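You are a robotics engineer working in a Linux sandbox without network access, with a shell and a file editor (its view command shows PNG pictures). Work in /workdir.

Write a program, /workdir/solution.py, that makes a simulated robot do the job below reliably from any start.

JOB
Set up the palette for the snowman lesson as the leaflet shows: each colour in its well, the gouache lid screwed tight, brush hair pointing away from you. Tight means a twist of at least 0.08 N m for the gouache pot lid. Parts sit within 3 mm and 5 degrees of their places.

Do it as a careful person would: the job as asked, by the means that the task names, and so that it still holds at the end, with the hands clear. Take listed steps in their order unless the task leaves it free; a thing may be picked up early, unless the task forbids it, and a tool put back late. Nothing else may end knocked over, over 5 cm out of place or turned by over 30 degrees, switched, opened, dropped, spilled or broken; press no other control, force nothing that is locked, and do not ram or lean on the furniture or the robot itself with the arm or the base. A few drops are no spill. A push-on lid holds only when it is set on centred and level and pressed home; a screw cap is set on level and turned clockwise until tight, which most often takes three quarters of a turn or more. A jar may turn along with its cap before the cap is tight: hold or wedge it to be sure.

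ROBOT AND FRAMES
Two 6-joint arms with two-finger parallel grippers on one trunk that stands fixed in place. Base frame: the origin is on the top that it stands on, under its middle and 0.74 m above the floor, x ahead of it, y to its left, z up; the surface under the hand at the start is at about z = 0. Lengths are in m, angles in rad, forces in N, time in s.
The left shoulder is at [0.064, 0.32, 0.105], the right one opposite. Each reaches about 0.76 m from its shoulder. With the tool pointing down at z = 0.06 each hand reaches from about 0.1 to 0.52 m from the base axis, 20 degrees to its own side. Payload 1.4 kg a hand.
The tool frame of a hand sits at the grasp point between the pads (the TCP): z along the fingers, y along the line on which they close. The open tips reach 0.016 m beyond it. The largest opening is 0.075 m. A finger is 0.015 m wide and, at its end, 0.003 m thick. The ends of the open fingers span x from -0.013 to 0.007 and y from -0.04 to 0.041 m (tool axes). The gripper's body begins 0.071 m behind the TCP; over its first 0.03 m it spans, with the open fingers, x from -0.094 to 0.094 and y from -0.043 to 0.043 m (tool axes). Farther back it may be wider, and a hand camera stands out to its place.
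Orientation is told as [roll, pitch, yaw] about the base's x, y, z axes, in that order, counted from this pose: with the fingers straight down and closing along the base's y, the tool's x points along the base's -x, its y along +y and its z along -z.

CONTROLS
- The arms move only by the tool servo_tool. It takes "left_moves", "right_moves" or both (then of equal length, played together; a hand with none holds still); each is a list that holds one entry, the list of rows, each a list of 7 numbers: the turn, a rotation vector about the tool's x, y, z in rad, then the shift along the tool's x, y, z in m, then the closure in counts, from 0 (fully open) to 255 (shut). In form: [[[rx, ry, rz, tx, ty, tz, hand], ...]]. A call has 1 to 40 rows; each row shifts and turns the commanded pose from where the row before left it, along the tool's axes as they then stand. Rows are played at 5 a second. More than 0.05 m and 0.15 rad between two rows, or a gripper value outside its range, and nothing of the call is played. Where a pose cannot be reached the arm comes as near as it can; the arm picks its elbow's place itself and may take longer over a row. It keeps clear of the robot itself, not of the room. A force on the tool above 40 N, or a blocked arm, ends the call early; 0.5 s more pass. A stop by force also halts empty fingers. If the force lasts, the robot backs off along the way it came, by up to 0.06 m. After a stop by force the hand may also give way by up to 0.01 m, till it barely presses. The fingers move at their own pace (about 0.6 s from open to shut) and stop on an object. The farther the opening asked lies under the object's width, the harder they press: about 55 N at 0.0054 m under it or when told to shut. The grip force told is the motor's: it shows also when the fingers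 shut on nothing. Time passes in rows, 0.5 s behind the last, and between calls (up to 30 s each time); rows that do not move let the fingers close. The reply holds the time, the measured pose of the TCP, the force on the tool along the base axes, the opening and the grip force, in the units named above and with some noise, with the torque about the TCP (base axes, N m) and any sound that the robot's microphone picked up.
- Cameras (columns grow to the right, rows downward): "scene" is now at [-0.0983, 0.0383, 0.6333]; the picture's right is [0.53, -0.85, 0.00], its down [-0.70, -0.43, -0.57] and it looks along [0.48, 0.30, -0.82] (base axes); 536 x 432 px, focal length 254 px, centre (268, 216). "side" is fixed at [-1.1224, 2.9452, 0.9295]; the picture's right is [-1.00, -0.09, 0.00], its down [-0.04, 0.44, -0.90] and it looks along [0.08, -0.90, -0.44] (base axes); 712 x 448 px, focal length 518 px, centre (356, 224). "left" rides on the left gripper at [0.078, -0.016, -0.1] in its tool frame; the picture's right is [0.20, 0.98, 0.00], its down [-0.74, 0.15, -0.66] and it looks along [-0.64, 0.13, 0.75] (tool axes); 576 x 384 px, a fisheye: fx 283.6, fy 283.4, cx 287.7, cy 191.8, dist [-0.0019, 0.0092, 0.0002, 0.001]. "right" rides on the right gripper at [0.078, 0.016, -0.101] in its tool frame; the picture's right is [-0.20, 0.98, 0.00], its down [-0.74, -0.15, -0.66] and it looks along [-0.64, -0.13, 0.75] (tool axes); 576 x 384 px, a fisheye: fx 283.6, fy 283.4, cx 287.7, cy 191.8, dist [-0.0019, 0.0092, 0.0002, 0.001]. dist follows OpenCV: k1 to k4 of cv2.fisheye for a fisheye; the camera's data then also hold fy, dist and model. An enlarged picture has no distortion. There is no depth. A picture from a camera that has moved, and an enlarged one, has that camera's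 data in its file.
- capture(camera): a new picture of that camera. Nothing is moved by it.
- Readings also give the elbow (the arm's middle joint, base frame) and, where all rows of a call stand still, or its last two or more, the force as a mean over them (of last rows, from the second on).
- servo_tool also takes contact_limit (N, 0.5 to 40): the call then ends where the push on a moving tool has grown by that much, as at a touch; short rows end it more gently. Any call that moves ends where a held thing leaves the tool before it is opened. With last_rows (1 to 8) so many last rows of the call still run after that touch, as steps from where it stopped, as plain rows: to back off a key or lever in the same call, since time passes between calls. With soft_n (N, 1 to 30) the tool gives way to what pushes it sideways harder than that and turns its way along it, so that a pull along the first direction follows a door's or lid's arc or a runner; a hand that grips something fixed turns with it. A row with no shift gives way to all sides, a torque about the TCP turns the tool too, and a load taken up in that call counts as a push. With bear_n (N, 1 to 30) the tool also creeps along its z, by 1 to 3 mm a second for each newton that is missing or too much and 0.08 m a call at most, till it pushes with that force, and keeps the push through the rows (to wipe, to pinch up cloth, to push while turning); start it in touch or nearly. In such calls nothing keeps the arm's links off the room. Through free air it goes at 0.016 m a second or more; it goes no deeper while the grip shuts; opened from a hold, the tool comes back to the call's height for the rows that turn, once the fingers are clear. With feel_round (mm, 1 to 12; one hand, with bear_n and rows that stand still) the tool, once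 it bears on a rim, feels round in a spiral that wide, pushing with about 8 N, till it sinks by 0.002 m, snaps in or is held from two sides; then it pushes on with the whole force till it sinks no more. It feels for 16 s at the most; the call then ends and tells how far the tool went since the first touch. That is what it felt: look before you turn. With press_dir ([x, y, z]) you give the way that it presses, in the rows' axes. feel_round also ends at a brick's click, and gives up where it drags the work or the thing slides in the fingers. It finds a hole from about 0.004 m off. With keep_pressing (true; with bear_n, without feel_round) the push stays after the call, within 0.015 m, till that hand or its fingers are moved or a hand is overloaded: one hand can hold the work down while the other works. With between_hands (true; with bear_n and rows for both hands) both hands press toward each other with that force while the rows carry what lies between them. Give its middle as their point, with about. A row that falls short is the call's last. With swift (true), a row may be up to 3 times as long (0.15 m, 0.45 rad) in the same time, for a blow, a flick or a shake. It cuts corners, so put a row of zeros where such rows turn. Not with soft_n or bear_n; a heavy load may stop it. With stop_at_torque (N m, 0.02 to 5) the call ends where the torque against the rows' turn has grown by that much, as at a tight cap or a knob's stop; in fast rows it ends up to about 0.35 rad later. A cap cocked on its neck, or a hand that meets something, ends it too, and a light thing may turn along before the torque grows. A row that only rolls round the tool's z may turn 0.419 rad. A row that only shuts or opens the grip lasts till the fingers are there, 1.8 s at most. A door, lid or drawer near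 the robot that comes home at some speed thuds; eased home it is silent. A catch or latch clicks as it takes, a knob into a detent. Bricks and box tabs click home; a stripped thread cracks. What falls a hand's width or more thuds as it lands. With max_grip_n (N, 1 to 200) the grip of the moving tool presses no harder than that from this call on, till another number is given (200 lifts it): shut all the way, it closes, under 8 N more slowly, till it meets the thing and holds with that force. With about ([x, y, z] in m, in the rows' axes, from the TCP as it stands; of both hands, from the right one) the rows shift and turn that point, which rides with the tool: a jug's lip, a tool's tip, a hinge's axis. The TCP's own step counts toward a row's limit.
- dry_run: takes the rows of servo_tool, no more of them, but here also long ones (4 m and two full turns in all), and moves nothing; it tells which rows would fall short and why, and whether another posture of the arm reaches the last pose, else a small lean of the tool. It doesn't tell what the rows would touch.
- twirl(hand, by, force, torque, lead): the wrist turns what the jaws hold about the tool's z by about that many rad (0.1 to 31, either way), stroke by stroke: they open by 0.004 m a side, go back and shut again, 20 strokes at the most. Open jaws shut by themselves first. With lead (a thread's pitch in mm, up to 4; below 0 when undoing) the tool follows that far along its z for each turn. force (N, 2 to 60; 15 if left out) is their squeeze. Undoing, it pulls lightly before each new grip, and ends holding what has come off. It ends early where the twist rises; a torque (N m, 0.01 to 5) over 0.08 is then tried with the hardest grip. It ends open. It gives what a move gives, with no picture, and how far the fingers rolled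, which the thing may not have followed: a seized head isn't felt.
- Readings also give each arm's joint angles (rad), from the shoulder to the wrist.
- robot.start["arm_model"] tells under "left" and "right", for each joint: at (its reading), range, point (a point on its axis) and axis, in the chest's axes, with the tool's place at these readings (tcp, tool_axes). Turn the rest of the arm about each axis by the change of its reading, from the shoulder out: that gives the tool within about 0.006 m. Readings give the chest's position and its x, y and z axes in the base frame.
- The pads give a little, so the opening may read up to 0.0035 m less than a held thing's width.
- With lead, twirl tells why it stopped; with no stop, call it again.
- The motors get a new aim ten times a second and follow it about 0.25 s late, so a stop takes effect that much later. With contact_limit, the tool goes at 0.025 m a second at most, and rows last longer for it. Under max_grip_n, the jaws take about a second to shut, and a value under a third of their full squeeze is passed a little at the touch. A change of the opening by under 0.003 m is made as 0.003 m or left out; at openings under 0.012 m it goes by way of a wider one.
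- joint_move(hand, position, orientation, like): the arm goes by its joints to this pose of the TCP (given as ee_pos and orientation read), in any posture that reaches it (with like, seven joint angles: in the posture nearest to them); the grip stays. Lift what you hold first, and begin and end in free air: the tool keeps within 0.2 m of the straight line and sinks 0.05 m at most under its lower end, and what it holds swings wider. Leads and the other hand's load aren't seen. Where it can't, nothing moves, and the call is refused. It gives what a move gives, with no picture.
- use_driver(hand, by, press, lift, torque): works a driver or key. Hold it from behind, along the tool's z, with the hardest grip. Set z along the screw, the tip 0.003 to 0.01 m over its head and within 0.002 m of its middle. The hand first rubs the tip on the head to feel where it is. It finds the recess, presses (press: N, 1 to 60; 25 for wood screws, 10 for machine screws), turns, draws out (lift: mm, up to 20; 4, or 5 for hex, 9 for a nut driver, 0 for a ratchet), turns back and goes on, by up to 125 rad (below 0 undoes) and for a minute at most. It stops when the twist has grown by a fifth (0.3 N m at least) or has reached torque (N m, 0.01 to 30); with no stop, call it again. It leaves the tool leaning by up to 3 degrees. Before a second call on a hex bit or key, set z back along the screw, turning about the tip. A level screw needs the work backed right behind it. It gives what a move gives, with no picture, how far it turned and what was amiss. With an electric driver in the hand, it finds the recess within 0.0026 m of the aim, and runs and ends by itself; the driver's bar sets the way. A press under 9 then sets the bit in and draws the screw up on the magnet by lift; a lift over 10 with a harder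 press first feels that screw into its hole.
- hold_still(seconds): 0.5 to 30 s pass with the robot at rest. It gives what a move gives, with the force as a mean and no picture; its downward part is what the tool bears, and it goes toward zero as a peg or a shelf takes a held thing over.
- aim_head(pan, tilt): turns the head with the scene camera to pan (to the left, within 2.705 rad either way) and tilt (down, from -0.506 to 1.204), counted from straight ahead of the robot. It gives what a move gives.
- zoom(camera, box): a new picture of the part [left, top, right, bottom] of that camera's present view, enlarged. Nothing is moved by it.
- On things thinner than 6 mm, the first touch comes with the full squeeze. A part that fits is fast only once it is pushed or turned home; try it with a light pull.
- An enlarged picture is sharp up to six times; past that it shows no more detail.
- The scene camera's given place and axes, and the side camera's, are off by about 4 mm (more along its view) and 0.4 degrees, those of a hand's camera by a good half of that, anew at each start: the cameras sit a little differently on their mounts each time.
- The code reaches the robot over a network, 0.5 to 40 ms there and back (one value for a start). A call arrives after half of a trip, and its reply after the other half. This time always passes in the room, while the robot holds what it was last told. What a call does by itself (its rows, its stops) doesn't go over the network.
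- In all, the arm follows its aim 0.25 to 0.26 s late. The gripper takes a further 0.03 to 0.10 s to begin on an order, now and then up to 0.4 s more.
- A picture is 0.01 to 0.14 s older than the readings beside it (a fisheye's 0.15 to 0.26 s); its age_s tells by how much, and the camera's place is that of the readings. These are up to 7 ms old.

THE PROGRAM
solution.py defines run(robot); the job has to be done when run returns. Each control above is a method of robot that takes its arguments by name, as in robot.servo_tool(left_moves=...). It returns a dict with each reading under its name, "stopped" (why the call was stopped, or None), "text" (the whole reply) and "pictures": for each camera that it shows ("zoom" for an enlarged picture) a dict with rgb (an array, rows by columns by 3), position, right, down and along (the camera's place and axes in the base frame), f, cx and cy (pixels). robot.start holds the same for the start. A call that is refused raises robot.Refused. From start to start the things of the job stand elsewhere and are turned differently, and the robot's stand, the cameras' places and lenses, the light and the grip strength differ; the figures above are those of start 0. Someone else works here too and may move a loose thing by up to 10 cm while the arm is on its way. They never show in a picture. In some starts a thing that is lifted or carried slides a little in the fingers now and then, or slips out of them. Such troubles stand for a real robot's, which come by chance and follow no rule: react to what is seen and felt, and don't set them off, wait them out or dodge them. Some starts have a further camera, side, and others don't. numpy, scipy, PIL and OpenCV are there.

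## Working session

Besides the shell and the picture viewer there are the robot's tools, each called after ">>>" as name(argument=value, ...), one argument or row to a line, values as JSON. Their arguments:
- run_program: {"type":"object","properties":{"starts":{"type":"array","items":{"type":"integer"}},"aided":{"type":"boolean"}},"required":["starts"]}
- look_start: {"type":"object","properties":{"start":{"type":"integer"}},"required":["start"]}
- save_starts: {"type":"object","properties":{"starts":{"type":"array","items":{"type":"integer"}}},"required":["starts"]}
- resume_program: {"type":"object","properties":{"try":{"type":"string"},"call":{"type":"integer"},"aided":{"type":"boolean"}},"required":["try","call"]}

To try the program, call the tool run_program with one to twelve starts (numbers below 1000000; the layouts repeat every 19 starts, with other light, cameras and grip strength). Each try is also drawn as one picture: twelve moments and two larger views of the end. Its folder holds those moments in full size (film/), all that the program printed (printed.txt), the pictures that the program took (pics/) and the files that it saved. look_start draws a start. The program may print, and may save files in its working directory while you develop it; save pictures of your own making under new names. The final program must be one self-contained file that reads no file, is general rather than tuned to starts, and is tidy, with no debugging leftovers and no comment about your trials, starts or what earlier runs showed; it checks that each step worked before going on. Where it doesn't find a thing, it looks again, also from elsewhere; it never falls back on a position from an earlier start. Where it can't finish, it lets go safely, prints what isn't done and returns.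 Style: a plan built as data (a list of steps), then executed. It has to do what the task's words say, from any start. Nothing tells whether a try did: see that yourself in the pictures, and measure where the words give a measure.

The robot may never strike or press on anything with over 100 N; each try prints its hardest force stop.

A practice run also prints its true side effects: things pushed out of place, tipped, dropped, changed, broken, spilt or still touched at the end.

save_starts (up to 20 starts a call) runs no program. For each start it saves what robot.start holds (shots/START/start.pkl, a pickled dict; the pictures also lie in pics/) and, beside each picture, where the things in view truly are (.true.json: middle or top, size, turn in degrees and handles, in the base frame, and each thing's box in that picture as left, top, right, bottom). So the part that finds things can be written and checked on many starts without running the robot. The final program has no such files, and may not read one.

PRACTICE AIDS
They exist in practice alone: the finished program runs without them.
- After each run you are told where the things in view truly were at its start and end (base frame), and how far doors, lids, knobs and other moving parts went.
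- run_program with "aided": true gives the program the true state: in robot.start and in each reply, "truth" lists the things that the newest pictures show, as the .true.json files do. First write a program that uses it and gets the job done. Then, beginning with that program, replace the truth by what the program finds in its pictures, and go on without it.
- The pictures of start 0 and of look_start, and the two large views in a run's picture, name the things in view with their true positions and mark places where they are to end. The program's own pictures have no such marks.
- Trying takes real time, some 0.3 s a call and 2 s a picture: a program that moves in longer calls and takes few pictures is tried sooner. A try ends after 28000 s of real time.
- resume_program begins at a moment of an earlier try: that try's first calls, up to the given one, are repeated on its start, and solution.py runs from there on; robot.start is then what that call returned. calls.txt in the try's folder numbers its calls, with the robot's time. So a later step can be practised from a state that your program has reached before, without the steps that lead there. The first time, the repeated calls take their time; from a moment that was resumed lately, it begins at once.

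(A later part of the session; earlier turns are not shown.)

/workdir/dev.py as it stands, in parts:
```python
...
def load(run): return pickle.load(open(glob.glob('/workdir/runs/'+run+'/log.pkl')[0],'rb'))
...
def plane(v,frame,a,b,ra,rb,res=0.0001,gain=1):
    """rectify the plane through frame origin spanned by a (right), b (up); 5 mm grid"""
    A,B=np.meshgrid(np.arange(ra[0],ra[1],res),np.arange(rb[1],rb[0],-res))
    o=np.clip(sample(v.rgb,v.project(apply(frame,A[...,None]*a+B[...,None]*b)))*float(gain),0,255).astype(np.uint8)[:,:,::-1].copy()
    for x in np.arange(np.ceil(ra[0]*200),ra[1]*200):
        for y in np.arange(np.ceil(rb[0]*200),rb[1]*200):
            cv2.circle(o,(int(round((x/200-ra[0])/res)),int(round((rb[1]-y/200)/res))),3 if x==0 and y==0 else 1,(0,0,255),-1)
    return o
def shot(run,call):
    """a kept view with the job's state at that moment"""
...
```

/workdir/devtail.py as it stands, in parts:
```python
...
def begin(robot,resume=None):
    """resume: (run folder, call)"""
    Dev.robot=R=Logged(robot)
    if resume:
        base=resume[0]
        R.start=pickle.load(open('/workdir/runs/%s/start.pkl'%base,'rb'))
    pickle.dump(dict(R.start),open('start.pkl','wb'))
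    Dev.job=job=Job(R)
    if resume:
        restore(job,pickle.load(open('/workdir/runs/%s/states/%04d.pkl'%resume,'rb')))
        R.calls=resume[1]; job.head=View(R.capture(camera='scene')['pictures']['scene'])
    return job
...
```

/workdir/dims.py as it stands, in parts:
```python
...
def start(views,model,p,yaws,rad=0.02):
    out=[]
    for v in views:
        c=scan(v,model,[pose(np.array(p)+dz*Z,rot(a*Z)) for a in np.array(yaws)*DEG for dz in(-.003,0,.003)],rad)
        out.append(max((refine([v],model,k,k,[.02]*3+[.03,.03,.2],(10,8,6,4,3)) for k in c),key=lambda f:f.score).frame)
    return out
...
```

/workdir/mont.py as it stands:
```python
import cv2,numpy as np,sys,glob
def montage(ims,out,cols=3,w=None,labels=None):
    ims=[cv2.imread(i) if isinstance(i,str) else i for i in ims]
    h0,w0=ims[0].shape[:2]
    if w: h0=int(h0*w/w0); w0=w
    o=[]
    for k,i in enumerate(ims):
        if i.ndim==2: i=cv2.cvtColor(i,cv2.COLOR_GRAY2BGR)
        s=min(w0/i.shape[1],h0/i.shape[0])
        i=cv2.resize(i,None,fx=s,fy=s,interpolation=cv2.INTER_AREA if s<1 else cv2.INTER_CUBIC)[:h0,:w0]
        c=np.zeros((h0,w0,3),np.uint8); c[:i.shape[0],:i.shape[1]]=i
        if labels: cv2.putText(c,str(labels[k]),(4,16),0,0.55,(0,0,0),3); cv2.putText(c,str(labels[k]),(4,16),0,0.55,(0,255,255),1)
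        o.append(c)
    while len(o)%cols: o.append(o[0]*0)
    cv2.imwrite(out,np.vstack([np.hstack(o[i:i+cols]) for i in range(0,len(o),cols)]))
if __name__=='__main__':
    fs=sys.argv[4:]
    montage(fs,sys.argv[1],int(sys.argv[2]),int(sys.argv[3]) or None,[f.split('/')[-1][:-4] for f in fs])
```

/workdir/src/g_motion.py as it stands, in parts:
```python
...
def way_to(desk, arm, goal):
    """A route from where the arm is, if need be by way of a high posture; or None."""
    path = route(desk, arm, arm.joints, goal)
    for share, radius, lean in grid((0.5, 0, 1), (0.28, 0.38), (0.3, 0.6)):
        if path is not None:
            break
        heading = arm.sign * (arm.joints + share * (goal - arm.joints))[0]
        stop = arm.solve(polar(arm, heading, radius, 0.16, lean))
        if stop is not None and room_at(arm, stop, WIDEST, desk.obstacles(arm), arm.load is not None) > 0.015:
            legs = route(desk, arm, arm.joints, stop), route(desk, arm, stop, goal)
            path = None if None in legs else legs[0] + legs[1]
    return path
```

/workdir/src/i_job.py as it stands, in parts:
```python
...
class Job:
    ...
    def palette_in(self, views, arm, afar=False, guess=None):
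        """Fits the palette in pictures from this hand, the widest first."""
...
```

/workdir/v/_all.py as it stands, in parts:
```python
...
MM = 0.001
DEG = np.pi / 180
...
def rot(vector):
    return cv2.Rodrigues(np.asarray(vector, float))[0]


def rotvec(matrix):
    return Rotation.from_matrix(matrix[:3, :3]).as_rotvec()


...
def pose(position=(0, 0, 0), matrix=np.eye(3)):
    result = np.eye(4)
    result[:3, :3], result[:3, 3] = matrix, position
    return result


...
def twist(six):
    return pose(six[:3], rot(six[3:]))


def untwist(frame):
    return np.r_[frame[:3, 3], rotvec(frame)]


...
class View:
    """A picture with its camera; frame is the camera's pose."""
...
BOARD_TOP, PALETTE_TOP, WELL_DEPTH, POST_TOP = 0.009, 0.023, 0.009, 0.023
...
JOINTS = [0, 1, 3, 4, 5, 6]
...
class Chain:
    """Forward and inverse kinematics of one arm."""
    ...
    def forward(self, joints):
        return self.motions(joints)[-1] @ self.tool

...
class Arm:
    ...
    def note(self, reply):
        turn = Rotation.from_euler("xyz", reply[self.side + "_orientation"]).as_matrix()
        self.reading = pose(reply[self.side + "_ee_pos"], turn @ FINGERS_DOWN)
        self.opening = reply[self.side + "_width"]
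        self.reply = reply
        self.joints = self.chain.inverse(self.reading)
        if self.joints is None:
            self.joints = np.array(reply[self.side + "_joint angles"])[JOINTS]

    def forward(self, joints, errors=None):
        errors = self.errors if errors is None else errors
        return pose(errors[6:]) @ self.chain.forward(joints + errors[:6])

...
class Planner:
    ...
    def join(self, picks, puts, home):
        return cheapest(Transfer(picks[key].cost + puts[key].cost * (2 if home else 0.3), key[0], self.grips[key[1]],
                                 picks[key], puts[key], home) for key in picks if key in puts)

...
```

```bash
cd /workdir && cat > t22.py <<'E'
from dev import *
import os
out={}
for run,off in(('013_start3',-.4),('013_start4',0),('013_start12',-.5)):
    P=pose((.35,.285+off,PALETTE_TOP))
    for f in sorted(glob.glob('runs/%s/views/*_wide.pkl'%run)):
        c=int(os.path.basename(f)[:4]); v,job=shot(run,c); arm=job.arms['right' in f]
        g=job.palette_in([v],arm,True)
        if g.score<.75 or g.seen<.3: print('bad',f,g.score,g.seen); continue
        true=P@inv(g.frame)@arm.tool
        out.setdefault((run,arm.side),[]).append((arm.joints,arm.reading,true,g.seen,inv(arm.tool)@g.frame,g.covariance))
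pickle.dump(out,open('v/sight.pkl','wb'))
for k,L in out.items():
    print(k)
    for j,R,T,seen,*_ in L:
        H=rot(j[0]*Z)
        print('  J',' '.join('%4.0f'%(a/DEG) for a in j),'| dp base',((T-R)[:3,3]*1e3).round(1),'radial',((T-R)[:3,3]@H*1e3).round(1),'rot radial',(rotvec(T@inv(R))@H/DEG).round(1),'%.2f'%seen)
E
python t22.py | sed -E 's/ +/ /g'
```

```text
bad runs/013_start3/views/0151_right_wide.pkl 0.9552485200288771 0.21561771561771562
bad runs/013_start3/views/0171_right_wide.pkl 0.9633999949592916 0.28088578088578087
bad runs/013_start3/views/0174_right_wide.pkl 0.9189929150661664 0.29953379953379955
bad runs/013_start3/views/0177_right_wide.pkl 0.947785279121549 0.2191142191142191
bad runs/013_start3/views/0186_right_wide.pkl 0.9500456258583917 0.19347319347319347
bad runs/013_start3/views/0189_right_wide.pkl 0.9725339141891997 0.20279720279720279
bad runs/013_start3/views/0195_right_wide.pkl 0.944292319894276 0.24475524475524477
bad runs/013_start4/views/0152_left_wide.pkl 0.9608215302609894 0.25757575757575757
bad runs/013_start4/views/0167_left_wide.pkl 0.9783025007316365 0.29953379953379955
bad runs/013_start4/views/0173_left_wide.pkl 0.9637249391318475 0.24475524475524477
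bad runs/013_start4/views/0176_left_wide.pkl 0.9594250856069886 0.29953379953379955
bad runs/013_start4/views/0182_left_wide.pkl 0.9599546118581799 0.2564102564102564
bad runs/013_start4/views/0193_left_wide.pkl 0.9466542834859882 0.23193473193473194
bad runs/013_start12/views/0078_left_wide.pkl 0.35222886967943745 0.6048951048951049
bad runs/013_start12/views/0080_left_wide.pkl 0.3313791664509856 0.44755244755244755
bad runs/013_start12/views/0082_left_wide.pkl 0.17094264713376187 0.337995337995338
bad runs/013_start12/views/0084_left_wide.pkl 0.21816679629138927 0.5512820512820513
bad runs/013_start12/views/0086_left_wide.pkl 0.32365892585778855 0.6491841491841492
bad runs/013_start12/views/0090_left_wide.pkl 0.35772929347347565 0.6037296037296037
bad runs/013_start12/views/0092_left_wide.pkl 0.3813388801368926 0.49067599067599066
bad runs/013_start12/views/0094_left_wide.pkl 0.19118003765066993 0.3275058275058275
bad runs/013_start12/views/0096_left_wide.pkl 0.20310194123144365 0.5641025641025641
bad runs/013_start12/views/0098_left_wide.pkl 0.28507684198578 0.7062937062937062
bad runs/013_start12/views/0102_left_wide.pkl 0.3495872330143587 0.6177156177156177
bad runs/013_start12/views/0104_left_wide.pkl 0.38612185605791566 0.48717948717948717
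bad runs/013_start12/views/0106_left_wide.pkl 0.18118949271566248 0.4230769230769231
bad runs/013_start12/views/0108_left_wide.pkl 0.2055881287757605 0.5745920745920746
bad runs/013_start12/views/0110_left_wide.pkl 0.1839796613487721 0.6818181818181818
bad runs/013_start12/views/0114_left_wide.pkl 0.3575441447555181 0.6177156177156177
bad runs/013_start12/views/0116_left_wide.pkl 0.3426110794718072 0.43356643356643354
bad runs/013_start12/views/0118_left_wide.pkl 0.17014621365174898 0.42773892773892774
bad runs/013_start12/views/0120_left_wide.pkl 0.2071977661196844 0.5652680652680653
bad runs/013_start12/views/0122_left_wide.pkl 0.27903127872826655 0.703962703962704
bad runs/013_start12/views/0126_left_wide.pkl 0.34018186684051194 0.6142191142191142
bad runs/013_start12/views/0128_left_wide.pkl 0.38476768273891027 0.49533799533799533
bad runs/013_start12/views/0130_left_wide.pkl 0.2131588303147105 0.317016317016317
bad runs/013_start12/views/0132_left_wide.pkl 0.207493833082179 0.5769230769230769
bad runs/013_start12/views/0134_left_wide.pkl 0.3546103360100269 0.627039627039627
bad runs/013_start12/views/0138_left_wide.pkl 0.3524019307443555 0.6060606060606061
bad runs/013_start12/views/0140_left_wide.pkl 0.24451688006180466 0.4358974358974359
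bad runs/013_start12/views/0142_left_wide.pkl 0.21591146952971005 0.32517482517482516
bad runs/013_start12/views/0144_left_wide.pkl 0.19657307690437553 0.5769230769230769
bad runs/013_start12/views/0146_left_wide.pkl 0.31460506741408584 0.6876456876456877
bad runs/013_start12/views/0150_left_wide.pkl 0.3381625057304182 0.6188811188811189
bad runs/013_start12/views/0152_left_wide.pkl 0.38896843870064585 0.49533799533799533
bad runs/013_start12/views/0154_left_wide.pkl 0.2088027509595316 0.32867132867132864
bad runs/013_start12/views/0156_left_wide.pkl 0.19517813397726672 0.5652680652680653
bad runs/013_start12/views/0158_left_wide.pkl 0.35129742209430914 0.6247086247086248
bad runs/013_start12/views/0162_left_wide.pkl 0.3494810867888747 0.6142191142191142
bad runs/013_start12/views/0164_left_wide.pkl 0.2045526458641765 0.4813519813519814
bad runs/013_start12/views/0166_left_wide.pkl 0.1794103676232611 0.4230769230769231
bad runs/013_start12/views/0168_left_wide.pkl 0.199363274642893 0.5524475524475524
bad runs/013_start12/views/0170_left_wide.pkl 0.2887514514735864 0.6864801864801865
bad runs/013_start12/views/0174_left_wide.pkl 0.3482839788926887 0.6118881118881119
bad runs/013_start12/views/0176_left_wide.pkl 0.4421631096553121 0.4393939393939394
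bad runs/013_start12/views/0178_left_wide.pkl 0.20424297482774767 0.32284382284382285
bad runs/013_start12/views/0180_left_wide.pkl 0.19900712425564065 0.5979020979020979
bad runs/013_start12/views/0182_left_wide.pkl 0.28717998898365027 0.717948717948718
bad runs/013_start12/views/0215_right_wide.pkl 0.9686605665812871 0.2867132867132867
bad runs/013_start12/views/0251_right_wide.pkl 0.9669728960970927 0.28554778554778554
bad runs/013_start12/views/0254_right_wide.pkl 0.9600229304621336 0.24125874125874125
bad runs/013_start12/views/0257_right_wide.pkl 0.9550430190626752 0.2331002331002331
bad runs/013_start12/views/0260_right_wide.pkl 0.9630004013475048 0.1247086247086247
bad runs/013_start12/views/0266_right_wide.pkl 0.9226159610004958 0.21095571095571095
bad runs/013_start12/views/0277_right_wide.pkl 0.9790006276648651 0.11888111888111888
('013_start3', 'right')
 J 34 2 98 71 90 -0 | dp base [-0.2 -8.3 -3. ] radial [-4.8 -6.7 -3. ] rot radial [ 1.5 4.5 -2.2] 0.85
 J 43 15 90 71 91 -41 | dp base [ 1.4 -13.2 -4.2] radial [ -8. -10.7 -4.2] rot radial [ 1.4 4.2 -2.5] 0.57
 J 39 -12 115 60 107 50 | dp base [ 0.9 -9.8 -8.1] radial [-5.5 -8.2 -8.1] rot radial [ 1.7 4.1 -1.4] 0.81
 J 41 29 76 55 104 36 | dp base [ 2.9 -12.6 -10. ] radial [ -6. -11.5 -10. ] rot radial [ 1.8 4.5 -1.7] 0.43
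 J 19 -2 115 63 91 17 | dp base [-0.3 -3.4 -1.5] radial [-1.4 -3.1 -1.5] rot radial [ 1.5 4.2 -2.2] 0.64
 J 22 5 108 62 92 109 | dp base [ 1.9 -8. -5.1] radial [-1.2 -8.1 -5.1] rot radial [ 1.7 4.5 -2.4] 0.33
 J 34 49 43 82 91 52 | dp base [ 3.1 -10.1 -4.8] radial [ -3.1 -10.1 -4.8] rot radial [ 1.4 4.5 -2.1] 0.36
 J 7 -5 118 63 92 48 | dp base [ 0.6 -0.1 -2.1] radial [ 0.6 -0.2 -2.1] rot radial [ 1.6 4.3 -2. ] 0.31
 J 15 -7 119 57 92 -1 | dp base [-1.6 -2.9 -3.4] radial [-2.3 -2.4 -3.4] rot radial [ 1.7 4.2 -2.3] 0.50
 J 12 17 93 65 92 -53 | dp base [-3. -3.9 -3.6] radial [-3.8 -3.2 -3.6] rot radial [ 1.7 3.9 -2.5] 0.47
 J 52 45 49 81 91 50 | dp base [ 6.4 -14.3 -4.5] radial [ -7.3 -13.9 -4.5] rot radial [ 1.2 4.8 -1.8] 0.57
('013_start3', 'left')
 J 56 26 68 72 90 -0 | dp base [-3.3 -5.8 -0.8] radial [-6.7 -0.5 -0.8] rot radial [-1.8 -0.7 0.1] 0.77
 J 54 37 59 83 90 38 | dp base [-2.7 -5.6 -2.5] radial [-6.1 -1.2 -2.5] rot radial [-1.7 -1. -0.1] 0.71
 J 53 15 89 53 73 -32 | dp base [-3.6 -5.4 -1. ] radial [-6.5 -0.4 -1. ] rot radial [-1.7 -0.7 0.2] 0.74
 J 41 34 69 52 89 -0 | dp base [-2.5 -4.1 0.4] radial [-4.6 -1.4 0.4] rot radial [-1.2 -1.2 0.1] 0.34
 J 38 27 79 75 89 38 | dp base [-1. -3.2 -0.9] radial [-2.8 -1.9 -0.9] rot radial [-1.2 -1.6 -0.1] 0.41
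('013_start4', 'left')
 J 3 -9 109 71 90 0 | dp base [-0.9 0.8 -0.8] radial [-0.9 0.9 -0.8] rot radial [ 0.8 1.7 -1.5] 0.85
 J -7 -3 111 71 90 43 | dp base [-1.9 -1.3 0.2] radial [-1.8 -1.5 0.2] rot radial [-0.2 2. -1.7] 0.58
 J 3 -15 118 63 74 -49 | dp base [-0.3 -0. -2.2] radial [-0.3 -0. -2.2] rot radial [ 1.1 1.3 -1. ] 0.77
 J -18 23 86 70 90 73 | dp base [-2.9 -3.7 -0.9] radial [-1.6 -4.4 -0.9] rot radial [-1.2 1.7 -1.6] 0.39
 J 32 11 100 67 90 34 | dp base [ 1. 5.5 -1.6] radial [ 3.8 4.1 -1.6] rot radial [ 2.3 -0. -1.7] 0.67
 J -6 26 82 71 89 -51 | dp base [ 1.3 -2.7 -0.1] radial [ 1.5 -2.5 -0.1] rot radial [-0.3 1.7 -1.6] 0.41
 J -17 26 80 71 90 53 | dp base [-2.3 -4. -0.3] radial [-1. -4.5 -0.3] rot radial [-1. 1.7 -1.8] 0.33
 J 33 -18 128 42 90 3 | dp base [ 0.9 4.9 -4.9] radial [ 3.4 3.6 -4.9] rot radial [ 2.6 -0.6 -1.5] 0.52
('013_start4', 'right')
 J 65 19 78 62 90 0 | dp base [-5.2 8.3 0.2] radial [5.2 8.2 0.2] rot radial [-1.8 -1.4 1.8] 0.77
 J 64 28 72 71 84 -23 | dp base [-5. 9. -1.2] radial [ 6. 8.4 -1.2] rot radial [-1.6 -1.8 2.1] 0.55
 J 67 11 96 47 104 28 | dp base [-5.7 6.8 0.8] radial [4. 7.9 0.8] rot radial [-1.9 -0.8 1.6] 0.79
('013_start12', 'right')
 J 18 -8 108 71 90 -0 | dp base [0.3 8.9 3.5] radial [3. 8.4 3.5] rot radial [-2.5 -7.1 3.1] 0.89
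 J 22 10 98 79 88 -42 | dp base [ 1.2 11. -1.8] radial [ 5.3 9.7 -1.8] rot radial [-1.8 -7.2 3.3] 0.59
 J 15 -9 114 69 103 51 | dp base [-0.4 7.1 3.8] radial [1.4 6.9 3.8] rot radial [-2.2 -6.2 3.2] 0.73
 J 19 30 76 74 69 -66 | dp base [1.4 9.5 2.3] radial [4.5 8.6 2.3] rot radial [-2.3 -8.1 2.9] 0.31
 J 15 14 99 74 88 -71 | dp base [2.3 8.1 0.9] radial [4.4 7.2 0.9] rot radial [-1.5 -7.3 3.3] 0.31
 J -24 20 91 76 78 99 | dp base [-6.9 -6.3 0.4] radial [-3.7 -8.6 0.4] rot radial [-1. -7.2 3.5] 0.30
 J -7 30 77 80 88 -49 | dp base [ 0.4 -3.1 -0.8] radial [ 0.8 -3. -0.8] rot radial [-1.3 -7.2 3.3] 0.43
```

```bash
cd /workdir && sed -i 's/heading = arm.sign \* (arm.joints + share \* (goal - arm.joints))\[0\]/heading = -(arm.joints + share * (goal - arm.joints))[0]/' src/g_motion.py && sed -i 's/g.seen<.3: print.*/g.seen<.18: continue/; s/H=rot(j\[0\]\*Z)/H=rot(j[0]*Z*(1 if k[1]=="right" else -1))/' t22.py && python t22.py >/dev/null; cat > t23.py <<'E'
from dev import *
S=pickle.load(open('v/sight.pkl','rb'))
def models(ch):
    return {
 'joints':(6,lambda j,e:ch.forward(j+e[:6]*DEG)),
 'joints+base':(9,lambda j,e:pose(e[6:9]*MM)@ch.forward(j+e[:6]*DEG)),
 'joints+base6':(11,lambda j,e:twist(np.r_[e[6:9]*MM,e[9:11]*DEG,0])@ch.forward(j+e[:6]*DEG)),
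 'joints+tool':(9,lambda j,e:ch.forward(j+e[:6]*DEG)@pose(e[6:9]*MM)),
 'joints+base+tool':(12,lambda j,e:pose(e[6:9]*MM)@ch.forward(j+e[:6]*DEG)@pose(e[9:12]*MM)),
 'joints+gain':(12,lambda j,e:ch.forward(j+e[:6]*DEG+e[6:12]*(j-[0,.3,1.5,1.2,1.57,0])*DEG)),
 'joints+gain1':(7,lambda j,e:ch.forward(j+e[:6]*DEG+e[6]*j*[1,0,0,0,0,0]*DEG)),
 'joints+base+gain':(15,lambda j,e:pose(e[12:15]*MM)@ch.forward(j+e[:6]*DEG+e[6:12]*(j-[0,.3,1.5,1.2,1.57,0])*DEG)),
 }
for (run,side),L in S.items():
    if len(L)<8: continue
    st=pickle.load(open('runs/%s/start.pkl'%run,'rb')); ch=Chain(st,side); print(run,side,len(L),'start tcp',st[side+'_ee_pos'],'J',st[side+'_joint angles'])
    for name,(n,f) in models(ch).items():
        def res(e): return np.concatenate([untwist(inv(f(j,e))@T)/np.repeat([MM,.3*DEG],3) for j,R,T,*_ in L]+[e*.02])
        r=least_squares(res,np.zeros(n)); m=r.fun[:6*len(L)].reshape(-1,6)
        j0=np.array(st[side+'_joint angles'])[JOINTS]
        print('  %-18s rms %.2f mm %.2f deg'%(name,np.sqrt((m[:,:3]**2).mean()),.3*np.sqrt((m[:,3:]**2).mean())),r.x.round(1),'at start',((f(j0,r.x)-ch.forward(j0))[:3,3]*1e3).round(1))
E
python t23.py | sed -E 's/ +/ /g'
```

```text
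013_start3 right 18 start tcp [0.3997, -0.2981, 0.1303] J [0.003, 0.436, 0.0, 1.271, 1.429, 1.567, 0.005]
 joints rms 3.29 mm 0.32 deg [-1.9 2.9 -2.5 3.7 -1.6 0.4] at start [-4.7 -6.3 -3.7]
 joints+base rms 0.81 mm 0.22 deg [-0.7 0.3 -0.5 4.6 -1.5 1.6 16.1 -0.9 -5.3] at start [-1.2 0.5 -1.2]
 joints+base6 rms 0.52 mm 0.17 deg [-0.7 0.5 0.1 4.3 -2. 1.6 19.1 -2.6 -7. -0.4 -0.7] at start [-0.6 1.4 0.6]
 joints+tool rms 3.22 mm 0.33 deg [-2. 2.8 -3.2 4.5 -1.6 0.2 0.5 1.1 3.7] at start [-6.2 -5.8 -3.6]
 joints+base+tool rms 0.72 mm 0.22 deg [-0.8 0.4 -0.5 4.6 -1.5 1.5 16.1 -0.8 -7. 0.5 0.6 -1.8] at start [-1.3 0.5 -1.1]
 joints+gain rms 1.97 mm 0.46 deg [-1.1 3.2 -2.8 3.8 -1.5 0.5 -1.5 -1.6 -0.4 0.1 0.1 0.1] at start [-4.7 -1.6 -3.4]
 joints+gain1 rms 2.68 mm 0.41 deg [-1.1 2.9 -2.6 3.7 -1.5 0.5 -1.5] at start [-4.6 -1.7 -3.7]
 joints+base+gain rms 0.64 mm 0.19 deg [-0.6 -0.2 -0.5 5.1 -1.4 1.7 0. 0.5 -0.1 -0.6 -0.5 -0.1 18.2 -0.4 -8.2] at start [-1. 1.4 -1.2]
013_start4 left 14 start tcp [0.1872, 0.6265, 0.1219] J [-1.084, 0.37, 0.0, 1.4, 1.367, 1.578, -1.082]
 joints rms 2.09 mm 0.26 deg [ 0.3 1.3 -1.2 1.7 0.5 -1.4] at start [-0.7 -0.5 -1.9]
 joints+base rms 0.76 mm 0.25 deg [ 0.1 -0.1 0.5 1.5 0.5 -1.5 7.5 -2. 0.2] at start [ 3.2 -7.9 -0.4]
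 joints+base6 rms 0.65 mm 0.15 deg [ 0.1 0.9 0.4 1.5 0.3 -1.6 9.1 -1.8 -1.2 0. -1. ] at start [ 3.1 -7.4 -3.7]
 joints+tool rms 1.99 mm 0.26 deg [ 0.4 1.5 -1.6 2. 0.5 -1.3 1.2 1. 1. ] at start [-0.9 0.5 -1.8]
 joints+base+tool rms 0.57 mm 0.25 deg [ 0.3 -0.2 0.2 2. 0.5 -1.4 8. -1.9 -5.1 -0.9 0.8 -3. ] at start [ 4.9 -8.1 -0.3]
 joints+gain rms 0.95 mm 0.36 deg [ 0.4 1.4 -1.4 1.7 0.5 -1.5 -1. -0.9 0.1 -0.2 -0.1 0.2] at start [ 6.5 -2.5 -0.9]
 joints+gain1 rms 1.40 mm 0.34 deg [ 0.4 1.4 -1.2 1.7 0.5 -1.5 -0.9] at start [ 5.8 -3. -1.9]
 joints+base+gain rms 0.72 mm 0.24 deg [ 0.1 -0.3 0. 2.2 0.5 -1.6 0.2 0.2 0.1 -0.5 -0.5 -0.1 8.4 -2.3 -2.9] at start [ 2.6 -8.2 -0.3]
013_start12 right 12 start tcp [0.3978, -0.2982, 0.1299] J [0.003, 0.442, 0.0, 1.265, 1.442, 1.569, 0.009]
 joints rms 5.59 mm 0.44 deg [ 1.6 -5.4 5.8 -6.9 1.9 -1.7] at start [4.6 3.1 4.5]
 joints+base rms 0.72 mm 0.26 deg [ 0.3 -0.5 -0.1 -6.3 1.7 -3. -26.9 4.7 -0.5] at start [-0.2 -0.3 -0.3]
 joints+base6 rms 0.63 mm 0.18 deg [ 0.4 0.6 0.1 -6.5 1.6 -3. -24.7 4.1 -1.5 -0. -1.2] at start [ 0. -0.2 0. ]
 joints+tool rms 5.17 mm 0.40 deg [ 1.4 -4.9 8.7 -10.3 1.9 -2. -2.9 2.7 -15.1] at start [9.1 4.5 4.1]
 joints+base+tool rms 0.55 mm 0.25 deg [ 0.2 -0.5 -0.3 -6.2 1.7 -3.2 -26.8 5.5 -2.2 0.6 0.8 -1.3] at start [-0.5 0.1 -0.3]
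 joints+gain rms 2.36 mm 0.82 deg [ 1.2 -5.7 6.3 -7. 1.7 -2. 3. 2.8 -0.7 -0.7 -2. -0.5] at start [3.6 0.9 1.2]
 joints+gain1 rms 4.20 mm 0.70 deg [ 1.3 -5.5 5.8 -6.9 1.8 -1.8 2.9] at start [4.5 1. 4.5]
 joints+base+gain rms 0.48 mm 0.24 deg [ 0.3 -0.5 -0.2 -6.2 1.7 -3.1 -0.3 -0.3 -0.6 -0.5 -0.6 -0. -27.6 5. -1. ] at start [-0.9 -0.1 -1. ]
```

```bash
cd /workdir && cat > t24.py <<'E'
from dev import *
ims=[]
for run in('013_start3','013_start12'):
    st=pickle.load(open('runs/%s/start.pkl'%run,'rb')); print(run,[Chain(st,s).base for s in('left','right')],[Chain(st,s).points[1] for s in('left','right')],st['chest position'])
    fs=sorted(glob.glob('runs/%s/pics/*scene.png'%run)); print(fs[:3])
    v=View(st['pictures']['scene'])
    for y in(.3,-.3): ims.append(plane(v,pose((.06,y,0.004)),-Y,X,(-.13,.13),(-.1,.1),0.0005,1.5))
montage(ims,'v/a.png',2,520)
E
python t24.py
```

```text
013_start3 [array([0.0598, 0.3001, 0.    ]), array([ 0.0598, -0.2999,  0.    ])] [array([0.0798, 0.3   , 0.1052]), array([ 0.0798, -0.2998,  0.1052])] [-0.0002, 0.0001, 0.1052]
['runs/013_start3/pics/000_scene.png', 'runs/013_start3/pics/002_scene.png']
013_start12 [array([0.0601, 0.2999, 0.    ]), array([ 0.0601, -0.3001,  0.    ])] [array([0.0801, 0.2998, 0.1051]), array([ 0.0801, -0.3   ,  0.1051])] [0.0001, -0.0001, 0.1051]
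['runs/013_start12/pics/000_scene.png', 'runs/013_start12/pics/002_scene.png']
```

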